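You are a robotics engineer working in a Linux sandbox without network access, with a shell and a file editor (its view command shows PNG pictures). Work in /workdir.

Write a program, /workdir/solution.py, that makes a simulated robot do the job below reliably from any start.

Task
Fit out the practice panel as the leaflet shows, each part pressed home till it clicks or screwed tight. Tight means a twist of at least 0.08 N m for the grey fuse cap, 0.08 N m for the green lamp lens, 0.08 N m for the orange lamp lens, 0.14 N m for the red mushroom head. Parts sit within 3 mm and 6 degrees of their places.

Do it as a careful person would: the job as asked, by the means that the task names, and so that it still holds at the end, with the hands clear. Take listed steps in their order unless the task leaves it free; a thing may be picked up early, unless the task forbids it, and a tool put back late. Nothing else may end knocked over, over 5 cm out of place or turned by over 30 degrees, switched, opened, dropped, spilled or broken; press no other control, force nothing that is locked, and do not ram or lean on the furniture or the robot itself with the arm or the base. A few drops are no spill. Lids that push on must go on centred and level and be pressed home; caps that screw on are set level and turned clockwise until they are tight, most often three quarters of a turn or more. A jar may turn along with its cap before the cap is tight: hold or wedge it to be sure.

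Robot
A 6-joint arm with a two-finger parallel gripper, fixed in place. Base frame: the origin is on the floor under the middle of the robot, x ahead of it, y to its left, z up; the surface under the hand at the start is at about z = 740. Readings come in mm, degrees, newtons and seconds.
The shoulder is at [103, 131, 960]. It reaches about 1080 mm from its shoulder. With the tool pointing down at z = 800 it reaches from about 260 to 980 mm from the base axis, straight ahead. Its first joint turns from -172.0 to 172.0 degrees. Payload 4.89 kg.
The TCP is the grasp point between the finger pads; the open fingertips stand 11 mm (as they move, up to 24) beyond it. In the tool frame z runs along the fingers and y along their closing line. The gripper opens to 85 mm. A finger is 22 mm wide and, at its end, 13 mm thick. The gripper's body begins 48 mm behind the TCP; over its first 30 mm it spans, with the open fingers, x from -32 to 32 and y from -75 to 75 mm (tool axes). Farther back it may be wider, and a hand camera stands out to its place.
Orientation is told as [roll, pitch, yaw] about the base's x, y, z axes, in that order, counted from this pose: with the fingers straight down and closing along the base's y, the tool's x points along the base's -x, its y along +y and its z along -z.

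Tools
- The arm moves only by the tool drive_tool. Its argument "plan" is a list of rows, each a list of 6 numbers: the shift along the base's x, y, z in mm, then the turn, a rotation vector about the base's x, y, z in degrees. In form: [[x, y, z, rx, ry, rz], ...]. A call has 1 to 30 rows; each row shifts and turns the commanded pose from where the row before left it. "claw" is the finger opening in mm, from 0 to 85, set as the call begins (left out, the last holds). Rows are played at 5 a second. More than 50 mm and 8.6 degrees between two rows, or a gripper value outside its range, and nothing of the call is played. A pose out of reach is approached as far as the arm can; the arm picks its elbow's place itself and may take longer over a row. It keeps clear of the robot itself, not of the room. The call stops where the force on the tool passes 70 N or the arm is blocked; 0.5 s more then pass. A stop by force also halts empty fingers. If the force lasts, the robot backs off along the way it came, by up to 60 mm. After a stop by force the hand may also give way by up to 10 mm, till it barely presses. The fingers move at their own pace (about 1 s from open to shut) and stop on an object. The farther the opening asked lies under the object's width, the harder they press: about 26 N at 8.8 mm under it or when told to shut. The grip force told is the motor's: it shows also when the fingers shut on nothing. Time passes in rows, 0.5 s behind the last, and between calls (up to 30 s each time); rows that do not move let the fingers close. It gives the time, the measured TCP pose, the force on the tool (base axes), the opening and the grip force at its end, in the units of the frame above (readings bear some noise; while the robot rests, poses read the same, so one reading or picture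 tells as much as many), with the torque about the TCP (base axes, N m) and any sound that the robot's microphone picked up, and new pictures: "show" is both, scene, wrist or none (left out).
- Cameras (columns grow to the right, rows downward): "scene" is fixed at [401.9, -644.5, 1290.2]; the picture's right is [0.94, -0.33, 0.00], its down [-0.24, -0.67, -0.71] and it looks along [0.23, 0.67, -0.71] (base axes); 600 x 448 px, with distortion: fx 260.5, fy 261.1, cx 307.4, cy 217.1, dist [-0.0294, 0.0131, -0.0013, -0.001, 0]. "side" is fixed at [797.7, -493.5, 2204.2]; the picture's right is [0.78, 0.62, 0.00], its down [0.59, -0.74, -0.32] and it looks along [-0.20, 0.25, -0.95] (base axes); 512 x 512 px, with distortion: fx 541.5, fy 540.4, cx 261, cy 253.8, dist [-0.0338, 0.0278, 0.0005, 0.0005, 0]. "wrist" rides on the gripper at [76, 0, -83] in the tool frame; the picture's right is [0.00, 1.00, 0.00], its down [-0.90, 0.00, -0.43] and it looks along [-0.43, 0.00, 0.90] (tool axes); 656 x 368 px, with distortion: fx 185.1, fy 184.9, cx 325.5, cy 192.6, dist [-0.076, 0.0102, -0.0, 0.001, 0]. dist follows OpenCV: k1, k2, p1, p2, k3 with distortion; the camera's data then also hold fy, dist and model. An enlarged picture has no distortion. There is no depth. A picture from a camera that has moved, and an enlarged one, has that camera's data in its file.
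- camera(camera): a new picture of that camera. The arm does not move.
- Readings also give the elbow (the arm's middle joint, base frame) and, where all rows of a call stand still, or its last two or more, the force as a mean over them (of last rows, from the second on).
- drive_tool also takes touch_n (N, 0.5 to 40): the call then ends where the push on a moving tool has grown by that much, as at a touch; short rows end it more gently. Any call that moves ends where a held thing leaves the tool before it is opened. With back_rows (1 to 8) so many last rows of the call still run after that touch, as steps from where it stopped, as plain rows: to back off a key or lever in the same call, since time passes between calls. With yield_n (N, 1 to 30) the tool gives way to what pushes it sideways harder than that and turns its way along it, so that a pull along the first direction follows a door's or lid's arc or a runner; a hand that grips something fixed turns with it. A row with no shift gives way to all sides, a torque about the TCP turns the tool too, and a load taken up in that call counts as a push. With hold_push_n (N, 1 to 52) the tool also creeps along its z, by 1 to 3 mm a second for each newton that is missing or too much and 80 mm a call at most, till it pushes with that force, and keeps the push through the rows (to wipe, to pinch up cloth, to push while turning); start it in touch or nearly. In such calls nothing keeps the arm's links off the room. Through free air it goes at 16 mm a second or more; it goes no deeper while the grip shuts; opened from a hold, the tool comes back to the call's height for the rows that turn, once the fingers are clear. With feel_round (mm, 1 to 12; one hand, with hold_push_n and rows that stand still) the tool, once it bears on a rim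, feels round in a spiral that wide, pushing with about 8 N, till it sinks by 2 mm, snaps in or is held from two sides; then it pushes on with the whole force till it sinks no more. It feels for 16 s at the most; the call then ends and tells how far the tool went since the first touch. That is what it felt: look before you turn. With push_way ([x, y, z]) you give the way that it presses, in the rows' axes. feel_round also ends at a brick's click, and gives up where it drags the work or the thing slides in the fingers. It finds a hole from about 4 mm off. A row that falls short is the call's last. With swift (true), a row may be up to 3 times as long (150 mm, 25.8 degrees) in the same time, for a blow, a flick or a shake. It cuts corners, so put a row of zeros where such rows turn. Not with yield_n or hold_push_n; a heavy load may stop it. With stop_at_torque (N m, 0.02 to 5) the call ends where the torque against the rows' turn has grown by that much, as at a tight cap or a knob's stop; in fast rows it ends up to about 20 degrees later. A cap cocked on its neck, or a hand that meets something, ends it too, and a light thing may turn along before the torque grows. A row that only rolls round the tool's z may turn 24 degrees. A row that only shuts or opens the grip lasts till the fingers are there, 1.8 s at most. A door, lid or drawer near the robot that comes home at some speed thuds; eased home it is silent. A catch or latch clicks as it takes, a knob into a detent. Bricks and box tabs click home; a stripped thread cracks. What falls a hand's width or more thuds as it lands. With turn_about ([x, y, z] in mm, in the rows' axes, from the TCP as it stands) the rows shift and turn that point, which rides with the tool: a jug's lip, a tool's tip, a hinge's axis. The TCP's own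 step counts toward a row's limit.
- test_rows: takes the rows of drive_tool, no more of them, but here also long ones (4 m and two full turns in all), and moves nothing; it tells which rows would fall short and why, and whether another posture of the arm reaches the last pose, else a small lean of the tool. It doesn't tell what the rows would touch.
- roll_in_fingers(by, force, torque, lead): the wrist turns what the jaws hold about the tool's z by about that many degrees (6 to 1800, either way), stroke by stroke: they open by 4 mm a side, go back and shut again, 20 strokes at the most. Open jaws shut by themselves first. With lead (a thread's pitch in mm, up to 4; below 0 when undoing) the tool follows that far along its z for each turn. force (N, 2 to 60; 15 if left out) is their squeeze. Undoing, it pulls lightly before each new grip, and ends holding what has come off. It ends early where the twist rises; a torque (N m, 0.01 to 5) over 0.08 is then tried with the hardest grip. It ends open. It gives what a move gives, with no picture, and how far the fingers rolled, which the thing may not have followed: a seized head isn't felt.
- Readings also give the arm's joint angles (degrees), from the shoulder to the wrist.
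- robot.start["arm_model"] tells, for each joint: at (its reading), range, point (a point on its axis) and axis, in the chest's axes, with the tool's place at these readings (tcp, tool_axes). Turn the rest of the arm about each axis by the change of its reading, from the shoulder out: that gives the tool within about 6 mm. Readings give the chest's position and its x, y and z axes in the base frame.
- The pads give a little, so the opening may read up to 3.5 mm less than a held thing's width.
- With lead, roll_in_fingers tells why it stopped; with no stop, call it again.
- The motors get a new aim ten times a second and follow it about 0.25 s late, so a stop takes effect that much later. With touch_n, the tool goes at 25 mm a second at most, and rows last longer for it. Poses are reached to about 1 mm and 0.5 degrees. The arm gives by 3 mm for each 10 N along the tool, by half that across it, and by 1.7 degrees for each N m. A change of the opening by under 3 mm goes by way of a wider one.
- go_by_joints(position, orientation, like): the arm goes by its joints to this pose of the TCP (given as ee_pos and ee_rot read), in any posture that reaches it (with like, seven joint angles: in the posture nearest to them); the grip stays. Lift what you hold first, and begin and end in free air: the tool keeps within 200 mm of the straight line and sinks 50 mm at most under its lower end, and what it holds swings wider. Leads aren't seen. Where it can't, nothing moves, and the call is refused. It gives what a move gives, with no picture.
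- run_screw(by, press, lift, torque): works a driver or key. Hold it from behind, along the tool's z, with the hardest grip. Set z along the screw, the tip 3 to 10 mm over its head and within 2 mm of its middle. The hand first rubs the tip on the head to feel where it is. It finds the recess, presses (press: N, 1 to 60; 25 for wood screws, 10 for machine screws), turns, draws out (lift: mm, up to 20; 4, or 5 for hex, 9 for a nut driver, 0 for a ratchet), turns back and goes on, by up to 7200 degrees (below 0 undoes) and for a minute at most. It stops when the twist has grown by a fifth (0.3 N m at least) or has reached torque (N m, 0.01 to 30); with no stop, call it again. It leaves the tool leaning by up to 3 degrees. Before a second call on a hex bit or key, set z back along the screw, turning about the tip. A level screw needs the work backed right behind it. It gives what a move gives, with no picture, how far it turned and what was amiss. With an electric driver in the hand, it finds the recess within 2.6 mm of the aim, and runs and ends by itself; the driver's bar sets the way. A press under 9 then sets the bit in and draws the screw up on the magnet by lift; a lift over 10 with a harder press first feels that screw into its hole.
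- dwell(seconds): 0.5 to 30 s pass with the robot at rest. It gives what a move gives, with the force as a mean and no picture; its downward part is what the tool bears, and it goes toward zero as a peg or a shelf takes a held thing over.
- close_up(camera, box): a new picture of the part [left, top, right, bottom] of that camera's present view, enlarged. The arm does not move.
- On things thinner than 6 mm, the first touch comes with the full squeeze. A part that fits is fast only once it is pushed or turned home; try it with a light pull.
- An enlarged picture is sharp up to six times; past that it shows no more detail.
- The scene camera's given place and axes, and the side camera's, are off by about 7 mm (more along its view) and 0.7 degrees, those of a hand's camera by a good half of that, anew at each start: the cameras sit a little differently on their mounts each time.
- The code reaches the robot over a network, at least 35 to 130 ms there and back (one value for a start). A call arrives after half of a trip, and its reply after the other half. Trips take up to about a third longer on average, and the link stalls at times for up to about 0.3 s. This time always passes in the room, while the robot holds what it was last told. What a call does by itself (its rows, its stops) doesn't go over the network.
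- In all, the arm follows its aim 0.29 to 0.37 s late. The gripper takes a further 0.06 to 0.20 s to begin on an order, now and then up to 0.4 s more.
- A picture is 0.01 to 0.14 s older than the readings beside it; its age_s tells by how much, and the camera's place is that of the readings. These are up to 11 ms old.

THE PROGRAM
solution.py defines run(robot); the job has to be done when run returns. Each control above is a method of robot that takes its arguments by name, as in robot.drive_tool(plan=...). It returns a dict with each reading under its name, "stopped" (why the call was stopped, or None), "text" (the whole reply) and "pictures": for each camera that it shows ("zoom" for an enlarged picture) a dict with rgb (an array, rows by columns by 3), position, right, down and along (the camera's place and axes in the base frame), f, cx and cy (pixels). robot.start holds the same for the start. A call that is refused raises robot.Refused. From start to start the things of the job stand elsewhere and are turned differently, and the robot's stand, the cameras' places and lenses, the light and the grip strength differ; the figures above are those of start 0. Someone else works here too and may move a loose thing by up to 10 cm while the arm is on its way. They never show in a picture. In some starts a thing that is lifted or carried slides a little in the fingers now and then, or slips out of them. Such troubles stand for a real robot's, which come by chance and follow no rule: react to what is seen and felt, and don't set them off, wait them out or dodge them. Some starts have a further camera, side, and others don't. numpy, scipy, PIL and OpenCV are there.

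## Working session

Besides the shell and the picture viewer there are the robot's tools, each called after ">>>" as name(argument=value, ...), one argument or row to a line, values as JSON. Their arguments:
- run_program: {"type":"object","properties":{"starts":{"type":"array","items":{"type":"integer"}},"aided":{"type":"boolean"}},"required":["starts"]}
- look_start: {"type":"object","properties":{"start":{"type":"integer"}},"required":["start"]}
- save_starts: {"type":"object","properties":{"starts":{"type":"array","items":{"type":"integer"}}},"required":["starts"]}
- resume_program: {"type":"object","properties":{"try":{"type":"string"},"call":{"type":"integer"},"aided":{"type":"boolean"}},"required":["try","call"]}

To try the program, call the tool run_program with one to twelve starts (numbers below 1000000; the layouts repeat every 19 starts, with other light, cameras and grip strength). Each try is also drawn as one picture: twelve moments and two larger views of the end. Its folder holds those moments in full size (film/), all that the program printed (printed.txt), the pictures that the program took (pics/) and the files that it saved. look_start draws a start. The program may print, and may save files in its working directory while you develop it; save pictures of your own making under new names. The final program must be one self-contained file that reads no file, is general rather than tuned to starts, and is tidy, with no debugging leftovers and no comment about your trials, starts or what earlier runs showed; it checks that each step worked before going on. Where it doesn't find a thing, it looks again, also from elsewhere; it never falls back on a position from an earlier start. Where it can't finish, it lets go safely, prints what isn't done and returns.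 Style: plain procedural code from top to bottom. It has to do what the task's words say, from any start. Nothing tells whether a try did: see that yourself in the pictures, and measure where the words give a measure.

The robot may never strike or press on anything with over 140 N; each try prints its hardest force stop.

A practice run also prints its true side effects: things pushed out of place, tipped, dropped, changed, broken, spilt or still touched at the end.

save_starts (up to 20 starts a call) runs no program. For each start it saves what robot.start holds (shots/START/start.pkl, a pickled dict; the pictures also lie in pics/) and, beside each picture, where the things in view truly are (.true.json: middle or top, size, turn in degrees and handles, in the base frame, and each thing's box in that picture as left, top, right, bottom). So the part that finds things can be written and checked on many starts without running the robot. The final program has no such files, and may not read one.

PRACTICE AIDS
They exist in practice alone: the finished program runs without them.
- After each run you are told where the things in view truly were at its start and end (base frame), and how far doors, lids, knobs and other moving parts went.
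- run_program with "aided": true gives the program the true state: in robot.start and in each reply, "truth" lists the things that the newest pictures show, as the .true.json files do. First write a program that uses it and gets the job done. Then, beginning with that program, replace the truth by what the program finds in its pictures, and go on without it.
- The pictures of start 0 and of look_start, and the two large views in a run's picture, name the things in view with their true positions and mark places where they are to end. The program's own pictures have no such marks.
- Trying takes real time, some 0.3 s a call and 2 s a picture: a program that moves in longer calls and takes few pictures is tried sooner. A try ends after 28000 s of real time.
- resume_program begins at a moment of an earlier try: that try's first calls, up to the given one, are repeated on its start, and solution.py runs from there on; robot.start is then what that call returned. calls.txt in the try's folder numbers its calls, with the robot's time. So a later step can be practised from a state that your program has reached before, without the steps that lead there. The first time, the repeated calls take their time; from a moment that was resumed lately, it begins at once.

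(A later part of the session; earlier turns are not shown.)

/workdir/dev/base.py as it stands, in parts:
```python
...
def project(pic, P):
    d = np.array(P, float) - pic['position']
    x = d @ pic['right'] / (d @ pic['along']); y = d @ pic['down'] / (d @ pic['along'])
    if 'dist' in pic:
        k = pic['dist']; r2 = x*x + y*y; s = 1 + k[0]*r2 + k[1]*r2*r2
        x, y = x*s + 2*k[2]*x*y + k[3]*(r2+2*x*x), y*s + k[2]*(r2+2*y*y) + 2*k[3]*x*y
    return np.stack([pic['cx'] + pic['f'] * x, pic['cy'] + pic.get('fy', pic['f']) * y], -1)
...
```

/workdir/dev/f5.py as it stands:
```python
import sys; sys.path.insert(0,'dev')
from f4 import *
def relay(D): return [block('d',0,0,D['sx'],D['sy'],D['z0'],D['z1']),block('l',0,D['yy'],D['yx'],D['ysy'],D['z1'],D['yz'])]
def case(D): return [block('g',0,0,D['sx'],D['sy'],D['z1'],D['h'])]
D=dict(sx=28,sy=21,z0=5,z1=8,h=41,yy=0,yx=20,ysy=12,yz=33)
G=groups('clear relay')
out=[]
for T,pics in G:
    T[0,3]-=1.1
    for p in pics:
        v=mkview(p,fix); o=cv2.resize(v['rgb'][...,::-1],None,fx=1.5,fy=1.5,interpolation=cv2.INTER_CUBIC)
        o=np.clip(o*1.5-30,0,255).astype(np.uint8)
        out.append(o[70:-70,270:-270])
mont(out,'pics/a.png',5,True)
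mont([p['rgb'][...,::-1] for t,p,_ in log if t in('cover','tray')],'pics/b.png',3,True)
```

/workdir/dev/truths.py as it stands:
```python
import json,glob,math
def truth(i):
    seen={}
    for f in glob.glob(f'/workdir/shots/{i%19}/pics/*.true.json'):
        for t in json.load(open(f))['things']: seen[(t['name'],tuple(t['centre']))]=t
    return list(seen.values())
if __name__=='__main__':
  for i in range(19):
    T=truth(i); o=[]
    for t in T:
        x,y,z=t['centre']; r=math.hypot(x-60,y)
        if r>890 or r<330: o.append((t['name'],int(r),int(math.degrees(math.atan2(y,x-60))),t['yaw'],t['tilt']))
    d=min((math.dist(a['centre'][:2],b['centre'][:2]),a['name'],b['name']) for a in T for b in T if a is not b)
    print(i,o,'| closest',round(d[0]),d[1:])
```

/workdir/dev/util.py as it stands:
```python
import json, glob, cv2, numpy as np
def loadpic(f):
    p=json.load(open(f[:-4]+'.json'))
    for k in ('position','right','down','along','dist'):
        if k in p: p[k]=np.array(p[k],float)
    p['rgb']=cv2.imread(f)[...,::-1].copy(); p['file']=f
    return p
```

View /workdir/pics/a.png

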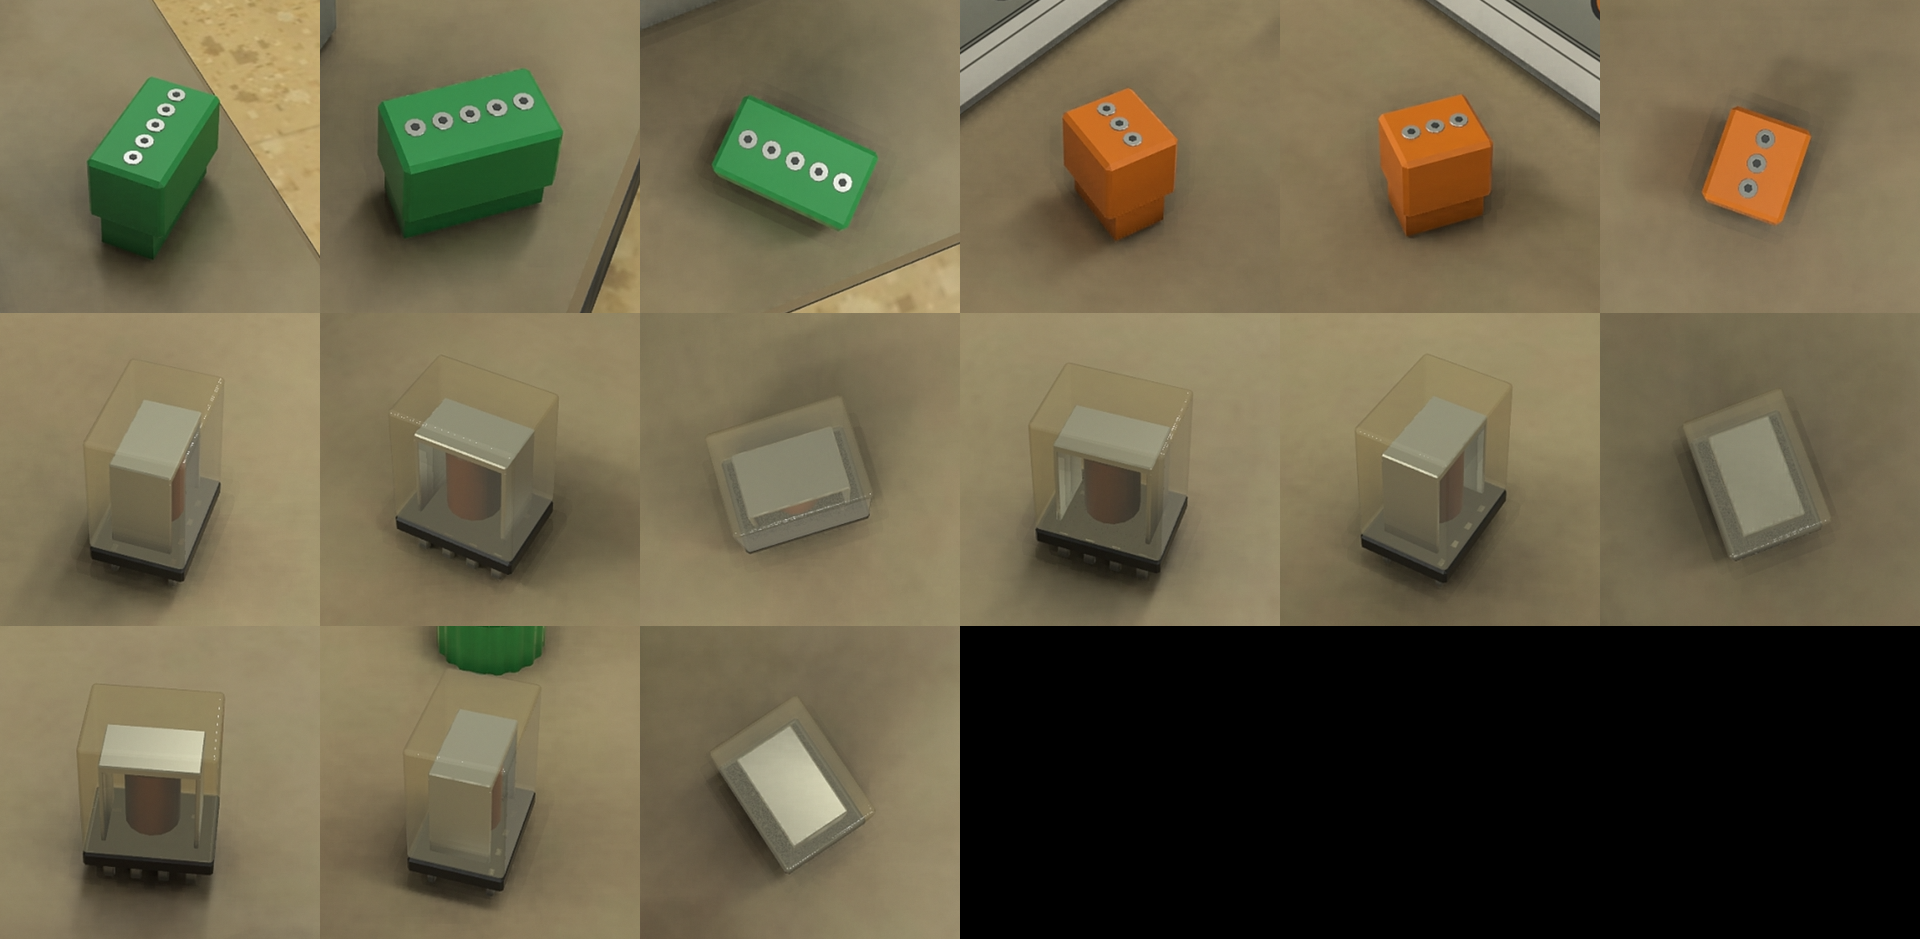

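```bash
cd /workdir; cat dev/f2.py dev/f3.py dev/f4.py dev/f5.py dev/f6.py | cut -c1-330 | grep -v '^import\|^from' | head -120; cat > solution.py <<'E'
import time
def run(robot):
    for box in ([200,20,400,220],[200,20,300,220],[0,0,656,368],[-50,-20,150,100],[200.5,20.5,310.2,80.7],[300,100,355,155]):
        t=time.time()
        try:
            p=robot.close_up(camera='wrist',box=box)['pictures']['zoom']
            print(box,p['rgb'].shape,p['f'],p['cx'],p['cy'],p['along'],round(time.time()-t,2))
        except robot.Refused as e: print(box,e)
    print(time.time())
    time.sleep(5)
E
```

```text
log=pickle.load(open('runs/005_start0/log.pkl','rb'))
pics=[p for t,p,_ in log if t=='panel']
pics+=[loadpic(f) for f in sorted(glob.glob('runs/004_start0/pics/*zoom.png'))[2:16]]+[loadpic('runs/002_start0/pics/008_zoom.png')]
def spec1(D):
    B=[lathe('yellow',D['yx'],D['yy'],(D['yr'],D['yz']-.1),(D['yr'],D['yz']))]
    for y in (-20,-70,-120):
        for dx in (-1,1):
            for dy in (-1,0,1): B.append(lathe('l',531.3+dx*D['dx'],y+dy*D['dy'],(D['r'],D['z']-.3),(D['r'],D['z'])))
    return B
D=dict(yx=446,yy=-115,yr=30,yz=767,sr=14,sz=787,dx=26,dy=9,r=3,z=783)
G=[[np.eye(4),pics]]
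fix=np.r_[-0.54,2.71,-10.23,np.degrees([-1.99e-3,3.48e-3,-1.65e-3])]
D,fix=dimfit(spec1,D,['yx','yy','yr','yz','dx','dy','r','z'],G,fix,True,reaches=(5,3,2,2))
pickle.dump((fix,),open('dev/fix0.pkl','wb'))
# triangulation helper pictures: ortho at panel top
v=mkview(pics[-1],fix)
xs=np.arange(660,380,-.25); ys=np.arange(270,-210,-.25); X,Y=np.meshgrid(xs,ys,indexing='ij')
uv=pixel(v,np.stack([X,Y,np.full_like(X,D['yz'])],-1)).astype(np.float32)
o=cv2.remap(v['rgb'][...,::-1],uv,None,cv2.INTER_CUBIC).copy()
for x in range(400,660,20): cv2.line(o,(0,int((660-x)*4)),(15,int((660-x)*4)),(0,255,255)); cv2.putText(o,str(x),(16,int((660-x)*4)+4),0,.4,(0,255,255))
for y in range(-200,270,20): cv2.line(o,(int((270-y)*4),0),(int((270-y)*4),15),(0,255,255)); cv2.putText(o,str(y),(int((270-y)*4)-10,28),0,.4,(0,255,255))
cv2.imwrite('pics/a.png',o); print(v['T'][:3,3])
log=pickle.load(open('runs/005_start0/log.pkl','rb'))
pics=[p for t,p,_ in log if t=='panel']
pics+=[loadpic(f) for f in sorted(glob.glob('runs/004_start0/pics/*zoom.png'))[2:16]]
fix,=pickle.load(open('dev/fix0.pkl','rb'))
def spec(D):
    B=[block('l',D['px'],0,D['psx'],D['psy'],-3,30,D['pb']),lathe('yellow',D['fx'],-145,(30,29.9),(30,30)),
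       lathe('d',D['fx'],-145,(D['sr'],30),(D['sr'],D['sz']-.6),(D['sr']-.6,D['sz'])),lathe('d',D['fx'],-145,(D['tr'],D['sz']),(D['tr'],D['tz']-.8),(D['tr']-.8,D['tz']))]
    for y in (-50,-100,-150):
        B+=[block('d',20,y,D['rsx'],D['rsy'],28,D['rz'],D['rb']),block('d',20,y,D['usx'],D['usy'],D['rz']-2,D['uz'])]
        for dx in (-1,1):
            for dy in (-1,0,1): B.append(lathe('l',20+dx*26,y+dy*9,(2.75,44.4),(2.75,D['z'])))
    for i,y in enumerate((165,115,65,15)):
        a,b,h,t=D['msx'],D['msy'],D['mz'],D['mt']
        B+=[block('r',D['mx'],y+s*(b-t)/2,a,t,30,h) for s in (-1,1)]+[block('r',D['mx']+s*(a-t)/2,y,t,b-2*t,30,h) for s in (-1,1)]
        B.append(block('g',D['gx']+5*i,y,D['gsx'],D['gsy'],30,D['gz']))
    for y in (D['f1'],D['f2']):
        B+=[lathe('d',D['fx'],y,(D['hr'],30),(D['hr'],D['hz']-.5),(D['hr']-.5,D['hz'])),lathe('d',D['fx'],y,(D['kr'],D['hz']),(D['kr'],D['kz'])),lathe('d',D['fx'],y,(D['br'],D['kz']-.1),(D['br'],D['kz']+.05))]
    for y in (D['l1'],D['l2']):
        B+=[lathe('d',D['fx'],y,(D['lr'],30),(D['lr'],D['lz']-.8),(D['lr']-.8,D['lz'])),lathe('d',D['fx'],y,(D['nr'],D['lz']),(D['nr'],D['nz']-.6),(D['nr']-.6,D['nz']))]
    for y in (D['e1'],D['e2']): B.append(block('d',D['ex'],y,D['esx'],D['esy'],28,D['ez'],.8))
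    for s in (-1,1): B.append(block('d',D['ex']+s*(D['wx']-.75),(D['e1']+D['e2'])/2,1.5,D['e1']-D['e2']-D['esy'],30,D['wz']))
    return B
D=dict(px=-2.5,psx=208,psy=406,pb=1.5,fx=-65,sr=14,sz=50,tr=6,tz=61,rsx=64,rsy=29,rz=44,rb=1.5,usx=31,usy=28,uz=52,z=44.7,msx=63.5,msy=37.5,mz=44,mt=3.3,mx=15,gx=19,gsx=6,gsy=23,gz=34,
 f1=160,f2=95,hr=12,hz=35,kr=8.3,kz=52,br=5.5,l1=15,l2=-55,lr=17,lz=35,nr=11,nz=43,e1=17.5,e2=-188.5,ex=85,esx=31,esy=4,ez=60,wx=12.5,wz=56)
G=[[pose((511.9,30.1,740)),pics]]
D,fix=dimfit(spec,D,list(D),G,fix,True,reaches=(7,5,3,2),step=3)
pickle.dump((fix,D,G[0][0]),open('dev/fix1.pkl','wb'))
m=model(spec(D),1.5)
mont([draw(m,G[0][0],mkview(pics[i],fix),1) for i in (3,4,9,23,25,26,27,28,22)],'pics/a.png',3,True)
log=pickle.load(open('runs/005_start0/log.pkl','rb'))
fix=pickle.load(open('dev/fix1.pkl','rb'))[0]
def groups(name):
    pics=[p for t,p,_ in log if t==name]; G=[]
    for i in range(0,len(pics),3):
        v=mkview(pics[i+2],fix)
        t=min((t for t in truth(0) if t['name']==name),key=lambda t:np.linalg.norm(pixel(v,np.array(t['centre']))-(328,186)))
        G.append([pose((*t['centre'][:2],740),turn('z',t['yaw']+90)),pics[i:i+3]])
    return G
def module(D): return [block('c',0,0,D['sx'],D['sy'],D['z0'],D['h'],D['b']),block('c',0,0,D['sx'],D['sy'],0,D['fh']),block('y',D['px'],0,D['psx'],D['psy'],D['h']-1,D['pz'],D['pb'])]
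def module2(D):
    a,b,t=D['psx'],D['psy'],D['t']
    return module(dict(D,pb=0))[:2]+[block('r',D['px'],s*(b-t)/2,a,t,D['h'],D['pz']) for s in (-1,1)]+[block('r',D['px']+s*(a-t)/2,0,t,b-2*t,D['h'],D['pz']) for s in (-1,1)]
def term(n): return lambda D:[block('c',0,0,D['sx'],D['sy'],D['z0'],D['h'],D['b']),block('c',0,0,D['fx'],D['fy'],0,D['z0']+1)]+[lathe('l',(i-(n-1)/2)*D['d'],0,(D['r'],D['h']),(D['r'],D['h']+.3)) for i in range(n)]
def cap(D): return [lathe('c',0,0,(D['r0'],0),(D['r1'],D['z1']),(D['r2'],D['z2']),(D['r3'],D['h']))]
def mush(D): return [lathe('c',0,0,(D['r0'],0),(D['r0'],D['z0'])),lathe('c',0,0,(D['r1'],D['z0']),(D['r1'],D['z1']),(D['r2'],D['z2']),(D['r3'],D['h']))]
def fuse(D): return [lathe('c',0,0,(D['r'],0),(D['r'],D['z1'])),lathe('c',0,0,(D['r2'],D['z1']),(D['r2'],38-D['z1'])),lathe('c',0,0,(D['r'],38-D['z1']),(D['r'],D['h']-D['b']),(D['r']-D['b'],D['h']))]
M=dict(sx=56,sy=30,z0=5,h=57,b=1.5,fh=7,px=-10,psx=25,psy=21,pz=58,pb=.4)
jobs=[('black power module',module,M),('white processor module',module,M),('blue input module',module2,dict(M,psx=35,psy=19,pz=64,t=2.5,px=-8)),('red output module',module2,dict(M,psx=25,psy=19,pz=64,t=2.5,px=-8)),
('green terminal block',term(5),dict(sx=30,sy=17,z0=8,h=24,b=1,fx=28,fy=12,d=5,r=1.8)),('orange terminal block',term(3),dict(sx=20,sy=17,z0=8,h=24,b=1,fx=18,fy=12,d=5,r=1.8)),
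('grey fuse cap',cap,dict(r0=12.6,r1=13,z1=23,r2=12.9,z2=26,r3=11,h=28)),('green lamp lens',cap,dict(r0=14.6,r1=15,z1=16,r2=14,z2=20,r3=8,h=23)),('orange lamp lens',cap,dict(r0=14.6,r1=15,z1=16,r2=14,z2=20,r3=8,h=23)),
('red mushroom head',mush,dict(r0=12,z0=12,r1=20,z1=20,r2=16,z2=25,r3=6,h=28)),('white fuse',fuse,dict(r=5,r2=4.7,z1=9,h=38,b=.8))]
if __name__=='__main__':
  out=[]
  for name,spec,D in jobs:
    print(name); G=groups(name)
    rnd=spec in (cap,mush,fuse)
    dimfit(spec,D,[],G,fix,reaches=(8,),verbose=False,dofs=(0,1) if rnd else (0,1,5)) if 0 else 0
    D,_=dimfit(spec,D,list(D),G,fix,reaches=(10,6,4,3,2),verbose=False,dofs=(0,1) if rnd else (0,1,5))
    m=model(spec(D),1.5)
    out+=[draw(m,G[0][0],mkview(p,fix),1)[:,130:-130] for p in G[0][1][:2]]
  mont(out,'pics/a.png',5,True)
def relay(D): return [block('d',0,0,D['sx'],D['sy'],D['z0'],D['z1']),block('l',0,D['yy'],D['yx'],D['ysy'],D['z1'],D['yz'])]
def case(D): return [block('g',0,0,D['sx'],D['sy'],D['z1'],D['h'])]
D=dict(sx=28,sy=21,z0=5,z1=8,h=41,yy=0,yx=20,ysy=12,yz=33)
G=groups('clear relay')
out=[]
for T,pics in G:
    T[0,3]-=1.1
    for p in pics:
        v=mkview(p,fix); o=cv2.resize(v['rgb'][...,::-1],None,fx=1.5,fy=1.5,interpolation=cv2.INTER_CUBIC)
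        o=np.clip(o*1.5-30,0,255).astype(np.uint8)
        out.append(o[70:-70,270:-270])
mont(out,'pics/a.png',5,True)
mont([p['rgb'][...,::-1] for t,p,_ in log if t in('cover','tray')],'pics/b.png',3,True)
def back(p,x,y,z,flip=True):
    v=mkview(p,fix); u=np.array([655-x%656,372-y%373.]) if flip else np.array([x,y]); d=v['T'][:3,:3]@np.r_[(u-v['c'])/v['f'],1]; return v['T'][:3,3]+d*(z-v['T'][2,3])/d[2]
def relay(D): return [block('d',0,0,D['sx'],D['sy'],D['z0'],D['z1']),block('l',0,0,D['yx'],D['ysy'],D['yz']-D['t'],D['yz']),lathe('c',0,0,(D['r'],D['cz']),(D['r'],D['yz']-D['t']))]+[block('l',s*(D['lx']-D['t'])/2,0,D['t'],D['ysy'],D['lz'],D['yz']-D['t']) for s in (-1,1)]
D=dict(sx=28,sy=21,z0=6,z1=9,h=41,yx=22,ysy=13,yz=33,t=1.5,r=5.5,cz=11,lx=21,lz=10)
G=groups('clear relay')
for g in G: g[0][0,3]-=1.1
D,_=dimfit(relay,D,list(D),G,fix,reaches=(10,6,4,3,2),verbose=False)
m=model(relay(D),1.5); out=[draw(m,G[i][0],mkview(G[i][1][j],fix),2)[80:-80,400:-400] for i,j in ((0,0),(0,1),(1,0),(2,0))]
dimfit(lambda D:[block('g',0,0,D['sx'],D['sy'],9,D['h'],D['b'])],dict(sx=28,sy=21,h=41,b=.6),['sx','sy','h','b'],G,fix,reaches=(4,3,2),verbose=False,dofs=())
mont(out,'pics/a.png',4,True)
cp=[p for t,p,_ in log if t=='cover']; c=np.array([back(cp[2],*q,748) for q in ((1381,146),(1895,133),(1902,211),(1380,225))]); print(c.round(1))
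G=[[pose((*c.mean(0)[:2],740),turn('z',np.degrees(np.arctan2(*(c[1]-c[0])[1::-1]))+90)),cp]]
dimfit(lambda D:[block('g',0,0,D['sx'],D['sy'],-1,D['h'],D['b'])],dict(sx=31,sy=200,h=8,b=.6),['sx','sy','h','b'],G,fix,reaches=(8,4,3,2),verbose=False)
tp=[p for t,p,_ in log if t=='tray']; c=np.array([back(tp[2],*q,746) for q in ((1428,385),(1818,387),(1834,730),(1407,728))]); print(c.round(1)); c0=c.mean(0)
for q in ((1494,443),(1622,443),(1752,443),(1459,640),(1572,640)): print((back(tp[2],*q,754)-c0).round(1))
for q in ((1680,642),(1791,642)): print((back(tp[2],*q,760)-c0).round(1))
def tray(D):
    return [block('d',0,0,D['sx'],D['sy'],-2,6,D['b'])]+[block('d',D['rx'],y*D['ry']+D['ry0'],D['rsx'],D['rsy'],6,D['rz']) for y in (-1,0,1)]+[block('d',D['tx'],D['ty1'],D['tsx1'],D['tsy'],6,D['tz']),block('d',D['tx'],D['ty2'],D['tsx2'],D['tsy'],6,D['tz'])]+[lathe('d',D['tx'],D[k],(D['r'],6),(D['r'],D['z'])) for k in ('f1','f2')
D=dict(sx=136,sy=160,b=1.5,rx=42,ry=50,ry0=0,rsx=38,rsy=31,rz=14,tx=-35,ty1=60,ty2=20,tsx1=38,tsx2=28,tsy=21,tz=12,r=9.5,z=20,f1=-20,f2=-60)
G=[[pose((*c0[:2],740)),tp]]
D,_=dimfit(tray,D,list(D),G,fix,reaches=(10,6,4,3,2),verbose=False)
m=model(tray(D),2); out=[draw(m,G[0][0],mkview(p,fix),1) for p in tp]
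mont(out,'pics/b.png',3,True)
# leaflet corners
```

>>> run_program(
  starts=[0,3],
)

```text
start 0: the program ran to its end; ended at 0 s after 6 calls; force stops 0; side effects: none; picture: runs/010_start0/film.png
truly, at the start (base frame, mm): white fuse middle [669.0, 47.0, 759.0], turned 164.0 degrees; white fuse middle [683.0, -182.0, 759.0], turned 109.0 degrees; black power module middle [581.0, 355.0, 769.0], turned 150.0 degrees; white processor module middle [675.0, 184.0, 769.0], turned -73.0 degrees; blue input module middle [506.0, 310.0, 772.0], turned -128.0 degrees; red output module middle [417.0, 342.0, 772.0], turned 3.0 degrees; green terminal block middle [363.0, -145.0, 752.0], turned -46.0 degrees; orange terminal block middle [695.0, -88.0, 752.0], turned -116.0 degrees; clear relay middle [834.0, -314.0, 760.0], turned 1.0 degrees; clear relay middle [665.0, -446.0, 760.0], turned 77.0 degrees; clear relay middle [420.0, -388.0, 760.0], turned 81.0 degrees; grey fuse cap middle [394.0, -237.0, 754.0], turned -31.0 degrees; grey fuse cap middle [461.0, -515.0, 754.0], turned -72.0 degrees; green lamp lens middle [500.0, -383.0, 751.0], turned -98.0 degrees; orange lamp lens middle [355.0, -67.0, 751.0], turned -99.0 degrees; red mushroom head middle [399.0, -327.0, 754.0], turned -75.0 degrees
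truly, at the end (base frame, mm): white fuse middle [669.0, 47.0, 759.0], turned 164.0 degrees; white fuse middle [683.0, -182.0, 759.0], turned 109.0 degrees; black power module middle [581.0, 355.0, 769.0], turned 150.0 degrees; white processor module middle [675.0, 184.0, 769.0], turned -73.0 degrees; blue input module middle [506.0, 310.0, 772.0], turned -128.0 degrees; red output module middle [417.0, 342.0, 772.0], turned 3.0 degrees; green terminal block middle [363.0, -145.0, 752.0], turned -46.0 degrees; orange terminal block middle [695.0, -88.0, 752.0], turned -116.0 degrees; clear relay middle [834.0, -314.0, 760.0], turned 1.0 degrees; clear relay middle [665.0, -446.0, 760.0], turned 77.0 degrees; clear relay middle [420.0, -388.0, 760.0], turned 81.0 degrees; grey fuse cap middle [394.0, -237.0, 754.0], turned -31.0 degrees; grey fuse cap middle [461.0, -515.0, 754.0], turned -72.0 degrees; green lamp lens middle [500.0, -383.0, 751.0], turned -98.0 degrees; orange lamp lens middle [355.0, -67.0, 751.0], turned -99.0 degrees; red mushroom head middle [399.0, -327.0, 754.0], turned -75.0 degrees
[200, 20, 400, 220] (373, 656, 3) 313.6 378.0 324.7 [ 4.306e-01  9.000e-04 -9.026e-01] 1.46
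[200, 20, 300, 220] (373, 656, 3) 313.6 467.8 324.7 [ 4.306e-01  9.000e-04 -9.026e-01] 1.28
[0, 0, 656, 368] (373, 656, 3) 159.4 327.7 194.2 [ 4.306e-01  9.000e-04 -9.026e-01] 1.35
[-50, -20, 150, 100] -50 is not a number from 0 to 656
[200.5, 20.5, 310.2, 80.7] (373, 656, 3) 912.5 709.5 941.5 [ 4.306e-01  8.000e-04 -9.025e-01] 1.15
[300, 100, 355, 155] (373, 656, 3) 1213.6 314.8 620.3 [ 4.306e-01  8.000e-04 -9.025e-01] 1.0
1797839889.3909628

start 3: the program ran to its end; ended at 1 s after 6 calls; force stops 0; side effects: none; picture: runs/010_start3/film.png
truly, at the start (base frame, mm): white fuse middle [898.0, 251.0, 759.0], turned -172.0 degrees; white fuse middle [758.0, 349.0, 765.0], turned -6.0 degrees; black power module middle [79.0, 718.0, 769.0], turned 164.0 degrees; white processor module middle [551.0, 654.0, 769.0], turned 6.0 degrees; blue input module middle [291.0, 702.0, 772.0], turned -114.0 degrees; red output module middle [190.0, 761.0, 772.0], turned 151.0 degrees; green terminal block middle [612.0, 208.0, 752.0], turned -169.0 degrees; orange terminal block middle [837.0, 393.0, 748.0], turned -120.0 degrees; clear relay middle [655.0, 263.0, 760.0], turned -122.0 degrees; clear relay middle [708.0, 230.0, 760.0], turned -61.0 degrees; clear relay middle [799.0, 91.0, 760.0], turned 72.0 degrees; grey fuse cap middle [769.0, 167.0, 754.0], turned 96.0 degrees; grey fuse cap middle [936.0, 303.0, 754.0], turned 70.0 degrees; green lamp lens middle [713.0, 480.0, 751.0], turned 20.0 degrees; orange lamp lens middle [630.0, 129.0, 751.0], turned 120.0 degrees; red mushroom head middle [517.0, 240.0, 754.0], turned 66.0 degrees
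truly, at the end (base frame, mm): white fuse middle [898.0, 251.0, 759.0], turned -172.0 degrees; white fuse middle [758.0, 349.0, 765.0], turned -6.0 degrees; black power module middle [79.0, 718.0, 769.0], turned 164.0 degrees; white processor module middle [551.0, 654.0, 769.0], turned 6.0 degrees; blue input module middle [291.0, 702.0, 772.0], turned -114.0 degrees; red output module middle [190.0, 761.0, 772.0], turned 151.0 degrees; green terminal block middle [612.0, 208.0, 752.0], turned -169.0 degrees; orange terminal block middle [837.0, 393.0, 748.0], turned -120.0 degrees; clear relay middle [655.0, 263.0, 760.0], turned -122.0 degrees; clear relay middle [708.0, 230.0, 760.0], turned -61.0 degrees; clear relay middle [799.0, 91.0, 760.0], turned 72.0 degrees; grey fuse cap middle [769.0, 167.0, 754.0], turned 96.0 degrees; grey fuse cap middle [936.0, 303.0, 754.0], turned 70.0 degrees; green lamp lens middle [713.0, 480.0, 751.0], turned 20.0 degrees; orange lamp lens middle [630.0, 129.0, 751.0], turned 120.0 degrees; red mushroom head middle [517.0, 240.0, 754.0], turned 66.0 degrees
[200, 20, 400, 220] (373, 656, 3) 313.6 378.0 324.7 [ 0.4307 -0.0013 -0.9025] 1.35
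[200, 20, 300, 220] (373, 656, 3) 313.6 467.8 324.7 [ 0.4308 -0.0013 -0.9025] 1.14
[0, 0, 656, 368] (373, 656, 3) 159.4 327.7 194.2 [ 0.4308 -0.0014 -0.9025] 1.17
[-50, -20, 150, 100] -50 is not a number from 0 to 656
[200.5, 20.5, 310.2, 80.7] (373, 656, 3) 912.5 709.5 941.5 [ 0.4308 -0.0014 -0.9025] 1.16
[300, 100, 355, 155] (373, 656, 3) 1213.6 314.8 620.3 [ 0.4308 -0.0015 -0.9025] 1.04
1797839887.5604186
```

```bash
cd /workdir; python3 - <<'E'
import pickle,sys,cv2,numpy as np
sys.path.insert(0,'dev')
from base import project
from truths import truth
print({k:round(float(v),2) for k,v in pickle.load(open('dev/fix1.pkl','rb'))[1].items()})
for i in range(19):
    s=pickle.load(open(f'shots/{i}/start.pkl','rb')); p=s['pictures']['wrist']
    T=truth(i); P=np.array([t['centre'] for t in T]); 
    pts=np.vstack([P+d for d in ([45,0,0],[-45,0,0],[0,45,0],[0,-45,0])]); pts[:,2]=740
    uv=project(p,pts).round().astype(int); ok=(uv[:,0]>0)&(uv[:,0]<655)&(uv[:,1]>0)&(uv[:,1]<215)
    c=p['rgb'][uv[ok,1],uv[ok,0]].astype(float); m=np.median(c,0)
    top=np.median(p['rgb'][0:6,150:250].reshape(-1,3),0)
    f=lambda m:np.round([np.log(m[0]/m[1]),np.log(m[2]/m[1])],2)
    print(i,m,f(m),'| top',top,f(top))
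E
```

```text
{'px': -2.97, 'psx': 209.92, 'psy': 409.74, 'pb': 3.03, 'fx': -64.95, 'sr': 13.85, 'sz': 49.38, 'tr': 5.97, 'tz': 60.49, 'rsx': 65.85, 'rsy': 29.94, 'rz': 43.7, 'rb': 1.93, 'usx': 31.21, 'usy': 26.42, 'uz': 51.71, 'z': 44.65, 'msx': 63.98, 'msy': 38.06, 'mz': 43.83, 'mt': 3.52, 'mx': 15.03, 'gx': 18.64, 'gsx': 5.8, 'gsy': 22.46, 'gz': 35.67, 'f1': 160.02, 'f2': 95.01, 'hr': 12.06, 'hz': 34.8, 'kr': 8.98, 'kz': 51.64, 'br': 5.49, 'l1': 14.87, 'l2': -55.03, 'lr': 16.87, 'lz': 37.73, 'nr': 10.9, 'nz': 45.35, 'e1': 18.05, 'e2': -188.09, 'ex': 85.05, 'esx': 31.81, 'esy': 4.01, 'ez': 58.69, 'wx': 12.49, 'wz': 55.47}
0 [164. 149. 114.] [ 0.1  -0.27] | top [212. 186. 129.] [ 0.13 -0.37]
1 [133.5 122.   90. ] [ 0.09 -0.3 ] | top [170. 150. 102.] [ 0.13 -0.39]
2 [165. 153. 121.] [ 0.08 -0.23] | top [197. 175. 125.] [ 0.12 -0.34]
3 [141.5 123.   94. ] [ 0.14 -0.27] | top [195. 169. 117.] [ 0.14 -0.37]
4 [174. 161. 123.] [ 0.08 -0.27] | top [233. 205. 145.] [ 0.13 -0.35]
5 [145. 135. 108.] [ 0.07 -0.22] | top [217. 193. 139.] [ 0.12 -0.33]
6 [141. 134. 106.] [ 0.05 -0.23] | top [161. 153. 128.] [ 0.05 -0.18]
7 [179.  162.  123.5] [ 0.1  -0.27] | top [195. 171. 119.] [ 0.13 -0.36]
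8 [150.5 139.5 110.5] [ 0.08 -0.23] | top [198. 176. 125.] [ 0.12 -0.34]
9 [145. 127.  95.] [ 0.13 -0.29] | top [197. 171. 117.] [ 0.14 -0.38]
10 [148. 135. 103.] [ 0.09 -0.27] | top [201. 177. 125.] [ 0.13 -0.35]
11 [165. 150. 115.] [ 0.1  -0.27] | top [204. 178. 127.] [ 0.14 -0.34]
12 [160. 139. 103.] [ 0.14 -0.3 ] | top [48. 46. 41.] [ 0.04 -0.12]
13 [153.5 138.5 112. ] [ 0.1  -0.21] | top [213. 186. 136.] [ 0.14 -0.31]
14 [183.5 167.5 127. ] [ 0.09 -0.28] | top [254. 227. 161.] [ 0.11 -0.34]
15 [155. 143. 109.] [ 0.08 -0.27] | top [190.5 170.  120. ] [ 0.11 -0.35]
16 [156.  143.  111.5] [ 0.09 -0.25] | top [183. 162. 117.] [ 0.12 -0.33]
17 [141. 131. 102.] [ 0.07 -0.25] | top [173. 154. 108.] [ 0.12 -0.35]
18 [162.  151.  115.5] [ 0.07 -0.27] | top [204. 184. 131.] [ 0.1  -0.34]
```

```bash
mkdir -p /workdir/src; cd /workdir; cat > src/1_geometry.py <<'E'
"""Fits out the practice panel as its leaflet shows.

The wrist camera finds the panel, is calibrated on it, and surveys the bench by matching solid
models of the parts to its pictures. Each part is then measured from close by, picked up, checked
in the hand, and pressed or screwed home. A part that lies on its side or out of reach is first
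stood on a free spot. Lengths are in mm, angles in degrees, forces in N; poses are 4 x 4 matrices.
"""
import itertools
import math

import cv2
import numpy as np
from scipy.optimize import least_squares
from scipy.spatial import ConvexHull
from scipy.spatial.transform import Rotation


# ---------------------------------------------------------------- poses

UP = np.array([0.0, 0.0, 1.0])
STILL = [0.0] * 6


def shift(x=0.0, y=0.0, z=0.0):
    pose = np.eye(4)
    pose[:3, 3] = x, y, z
    return pose


def turn(axis, degrees):
    i, j = {"x": (1, 2), "y": (2, 0), "z": (0, 1)}[axis]
    c, s = math.cos(math.radians(degrees)), math.sin(math.radians(degrees))
    pose = np.eye(4)
    pose[[i, i, j, j], [i, j, i, j]] = c, -s, s, c
    return pose


def frame(position, x_axis, z_axis):
    """The pose with this z axis whose x axis is as near as can be to the given one."""
    z = unit(z_axis)
    x = unit(x_axis - z * (z @ x_axis))
    pose = shift(*position)
    pose[:3, :3] = np.c_[x, np.cross(z, x), z]
    return pose


def nudge(change):
    pose = shift(*change[:3])
    pose[:3, :3] = Rotation.from_rotvec(change[3:6], degrees=True).as_matrix()
    return pose


def moved(pose, change):
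    """The pose shifted along, and turned in place about, the axes that it is given in."""
    result = nudge(np.r_[0, 0, 0, change[3:6]]) @ pose
    result[:3, 3] = pose[:3, 3] + change[:3]
    return result


def difference(start, end):
    rotation = Rotation.from_matrix(end[:3, :3] @ start[:3, :3].T)
    return np.r_[end[:3, 3] - start[:3, 3], rotation.as_rotvec(degrees=True)]


def inverse(pose):
    return np.linalg.inv(pose)


def apply(pose, points):
    return np.asarray(points, float) @ pose[:3, :3].T + pose[:3, 3]


def length(vector):
    return float(np.linalg.norm(vector))


def unit(vectors):
    return vectors / np.linalg.norm(vectors, axis=-1, keepdims=True)


def angle_between(a, b):
    return math.degrees(math.acos(np.clip(unit(a) @ unit(b), -1, 1)))


E
cat > src/2_models.py <<'E'
# ---------------------------------------------------------------- what the things look like
# A shape is a list of convex bodies, each a colour and its corners. A part's shape stands on
# z = 0, turned as it sits in the panel. The panel's x runs to its back and its y to its left.

def block(colour, x, y, size_x, size_y, bottom, top, bevel=0.0):
    insets = bevel * (1 - np.eye(3)) if bevel else np.zeros((1, 3))
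    half = np.array([size_x, size_y, top - bottom]) / 2
    signs = np.array(list(itertools.product((-1, 1), repeat=3)))
    return [(colour, np.vstack([(x, y, (bottom + top) / 2) + signs * (half - inset) for inset in insets]))]


def walls(colour, x, y, size_x, size_y, bottom, top, wall):
    bodies = []
    for side in (-1, 1):
        bodies += block(colour, x, y + side * (size_y - wall) / 2, size_x, wall, bottom, top)
        bodies += block(colour, x + side * (size_x - wall) / 2, y, wall, size_y - 2 * wall, bottom, top)
    return bodies


def lathe(colour, x, y, *profile):
    """A round body from (radius, height) pairs."""
    sides = 32 if profile[0][0] > 4 else 20
    angles = np.arange(sides) * 2 * np.pi / sides
    ring = np.c_[np.cos(angles), np.sin(angles), np.zeros(sides)] * 2 / (1 + np.cos(np.pi / sides))
    return [(colour, np.vstack([ring * radius + (x, y, z) for radius, z in profile]))]


def module_shape(colour, top):
    return block(colour, 0, 0, 56, 30, 5, 56, 1.5) + block(colour, 0, 0, 56, 30, 0, 7) + top


def terminal_shape(colour, size, screws):
    bodies = block(colour, 0, 0, size, 17, 8.2, 24.3, 1) + block(colour, 0, 0, size - 1.8, 11.3, 0, 9.2)
    for i in range(screws):
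        bodies += lathe("steel", (i - (screws - 1) / 2) * 5.2, 0, (1.8, 24.3), (1.8, 24.6))
    return bodies


def relay_shape():
    return (block("black", 0, 0, 28, 21, 7, 9.8) + lathe("copper", 0, 0, (5.9, 13), (5.9, 31.2))
            + block("steel", 0, 0, 20.6, 12.8, 31.2, 32.7) + block("steel", -9.55, 0, 1.5, 12.8, 10, 31.2)
            + block("steel", 9.55, 0, 1.5, 12.8, 10, 31.2)
            + block("unseen", 0, 0, 28, 21, 9.8, 41) + block("unseen", 0, 0, 20, 12, 0, 7))


def fuse_shape():
    return (lathe("steel", 0, 0, (4.9, 0), (4.9, 9)) + lathe("white", 0, 0, (4.7, 9), (4.7, 29))
            + lathe("steel", 0, 0, (4.9, 29), (4.9, 37.3), (4.2, 38)))


def lens_shape(colour):
    return lathe(colour, 0, 0, (14.8, 0), (15, 14), (13.55, 19.5), (8, 23))


def panel_shape():
    bodies = block("white", -3, 0, 210, 410, -3, 30, 3)
    for i, colour in enumerate(("black", "white", "blue", "red")):
        bodies += walls(colour, 15, 165 - 50 * i, 64, 38, 30, 43.85, 3.5)
        bodies += block("copper", 18.65 + 5 * i, 165 - 50 * i, 5.8, 22.5, 30, 35.7)
    for y in (-50, -100, -150):
        bodies += block("black", 20, y, 65.9, 30, 28, 43.7, 1.95) + block("black", 20, y, 31.2, 26.4, 41.7, 51.7)
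        for dx, dy in itertools.product((-26, 26), (-9, 0, 9)):
            bodies += lathe("steel", 20 + dx, y + dy, (2.75, 44.4), (2.75, 44.65))
    for y in (160, 95):
        bodies += lathe("black", -65, y, (12, 30), (12, 34.3), (11.5, 34.8)) + lathe("black", -65, y, (9, 34.8), (9, 51.65))
    for y, colour in ((15, "green"), (-55, "orange")):
        bodies += lathe(colour, -65, y, (16.9, 30), (16.9, 36.9), (16.1, 37.7))
        bodies += lathe("white", -65, y, (10.9, 37.7), (10.9, 44.75), (10.3, 45.35))
        bodies += lathe("unseen", -65, y, (5, 45), (5, 54))
    bodies += lathe("yellow", -65, -145, (30, 29.9), (30, 30.05))
    bodies += lathe("black", -65, -145, (13.9, 30), (13.9, 48.8), (13.3, 49.4))
    bodies += lathe("steel", -65, -145, (6, 49.4), (6, 59.7), (5.2, 60.5))
    for side in (-1, 1):
        bodies += block("dark", 85, -85 + 103.05 * side, 31.8, 4, 28, 58.7, 0.8)
        bodies += block("dark", 85 + 11.75 * side, -85, 1.5, 202, 30, 55.5)
        bodies += block("unseen", -3, 213 * side, 130, 18, 0, 5)
    return bodies


def tray_shape():
    bodies = block("dark", 0, 0, 133.4, 158.3, -2, 6, 1.5)
    for y in (-50, 0, 50):
        bodies += walls("dark", 40.7, y, 38, 31, 6, 15.7, 3)
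    bodies += walls("dark", -34.2, 59, 38, 21, 6, 12, 3) + walls("dark", -34.2, 20, 28, 21, 6, 12, 3)
    return bodies + lathe("dark", -34.2, -21.4, (10, 6), (10, 19.6)) + lathe("dark", -34.2, -61.3, (10, 6), (10, 19.6))


def leaflet_shape():
    return [("white", np.array([(x, y, z) for y in (-200, 200) for x, z in ((0, 0), (190, 270), (200, 0))], float))]


SHAPES = {
    "panel": panel_shape(),
    "tray": tray_shape(),
    "leaflet": leaflet_shape(),
    "power module": module_shape("black", block("yellow", -10, 0, 26, 20, 55, 57.3, 0.3)),
    "processor module": module_shape("white", block("dark", -10, 0, 26, 20, 55, 57.3, 0.3)),
    "input module": module_shape("blue", walls("green", -8, 0, 34, 18, 56, 64, 2.5)),
    "output module": module_shape("red", walls("orange", -8, 0, 23.6, 18, 56, 64, 2.5)),
    "green terminal block": terminal_shape("green", 30, 5),
    "orange terminal block": terminal_shape("orange", 19.6, 3),
    "relay": relay_shape(),
    "duct cover": block("grey", 0, 0, 31, 200, 0, 9, 0.6),
    "fuse": fuse_shape(),
    "fuse cap": lathe("dark", 0, 0, (12.8, 0), (12.9, 26), (10.8, 28)),
    "mushroom head": lathe("red", 0, 0, (12, 0), (12, 13.8)) + lathe("red", 0, 0, (19.9, 13.8), (19.9, 21.8), (15.8, 25.9), (6, 28)),
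    "orange lens": lens_shape("orange"),
    "green lens": lens_shape("green"),
}


def sample_edges(corners, hull, spacing):
    """Rows of point, direction, both faces' normals and weight along a body's edges."""
    rows, normals = [], hull.equations[:, :3]
    for face, neighbours in enumerate(hull.neighbors):
        for k, other in enumerate(neighbours):
            if other > face and normals[face] @ normals[other] < 0.9999:
                a, b = corners[np.delete(hull.simplices[face], k)]
                span = length(b - a)
                count = max(1, round(span / spacing))
                rest = np.r_[(b - a) / span, normals[face], normals[other], span / count / spacing]
                rows += [np.r_[a + (b - a) * (i + 0.5) / count, rest] for i in range(count)]
    return np.array(rows)


def sample_faces(corners, hull, spacing):
    """Rows of point and normal, spread evenly over a body's faces."""
    triangles = corners[hull.simplices]
    sides = triangles[:, 1:] - triangles[:, :1]
    areas = np.cumsum(np.linalg.norm(np.cross(sides[:, 0], sides[:, 1]), axis=1) / 2)
    index = np.arange(max(1, round(areas[-1] / spacing ** 2))) + 0.5
    face = np.searchsorted(areas, index / len(index) * areas[-1])
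    shares = index[:, None] * (0.75488, 0.56984) % 1
    shares = np.where(shares.sum(1, keepdims=True) > 1, 1 - shares, shares)
    return np.c_[triangles[face, 0] + (shares[:, :, None] * sides[face]).sum(1), hull.equations[face, :3]]


def build_model(shape):
    """What is needed to find a thing in pictures and to keep clear of it."""
    corners = np.vstack([points for _, points in shape])
    low, high = corners.min(0), corners.max(0)
    spacing = math.sqrt(length(high - low)) / 5
    edges, faces, colours, solids, skin = [], [], [], [], []
    for colour, points in shape:
        hull = ConvexHull(points)
        skin += [sample_edges(points, hull, 6)[:, :3], sample_faces(points, hull, 12)[:, :3]]
        if colour != "unseen":
            edges.append(sample_edges(points, hull, spacing))
            faces.append(sample_faces(points, hull, 2 * spacing))
            colours += [colour] * len(faces[-1])
            middle = points.mean(0)
            solids.append((np.unique(hull.equations.round(5), axis=0), middle, np.linalg.norm(points - middle, axis=1).max()))
    skin = np.vstack(skin)
    skin = skin[np.unique((skin / 2.5).round(), axis=0, return_index=True)[1]]
    return {"edges": np.vstack(edges), "faces": np.vstack(faces), "colours": np.array(colours), "solids": solids,
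            "skin": skin, "corners": corners[ConvexHull(corners).vertices], "middle": (low + high) / 2,
            "size": high - low, "aspects": {}}


MODELS = {kind: build_model(shape) for kind, shape in SHAPES.items()}


E
cat > dev/ld.py <<'E'
import glob,sys,time,pickle
sys.path.insert(0,'/workdir/dev')
src=''.join(open(f).read() for f in sorted(glob.glob('/workdir/src/[0-9]*.py')))
open('/workdir/dev/prog.py','w').write(src)
from prog import *
E
time python3 -c "
import sys; sys.path.insert(0,'dev')
from ld import *
for k,m in MODELS.items(): print(k,len(m['edges']),len(m['faces']),len(m['skin']),len(m['solids']))
"
```

```text
panel 6812 3993 6268 60
tray 2360 1891 1465 23
leaflet 614 4476 3044 1
power module 1008 1273 364 3
processor module 1008 1273 364 3
input module 1036 1271 422 6
output module 988 1241 405 6
green terminal block 836 568 165 7
orange terminal block 652 476 123 5
relay 876 495 272 5
duct cover 688 500 343 1
fuse 1216 243 160 3
fuse cap 864 434 236 1
mushroom head 1056 559 372 2
orange lens 832 408 255 1
green lens 832 408 255 1
real	0m2.978s
user	0m2.929s
sys	0m0.096s
```

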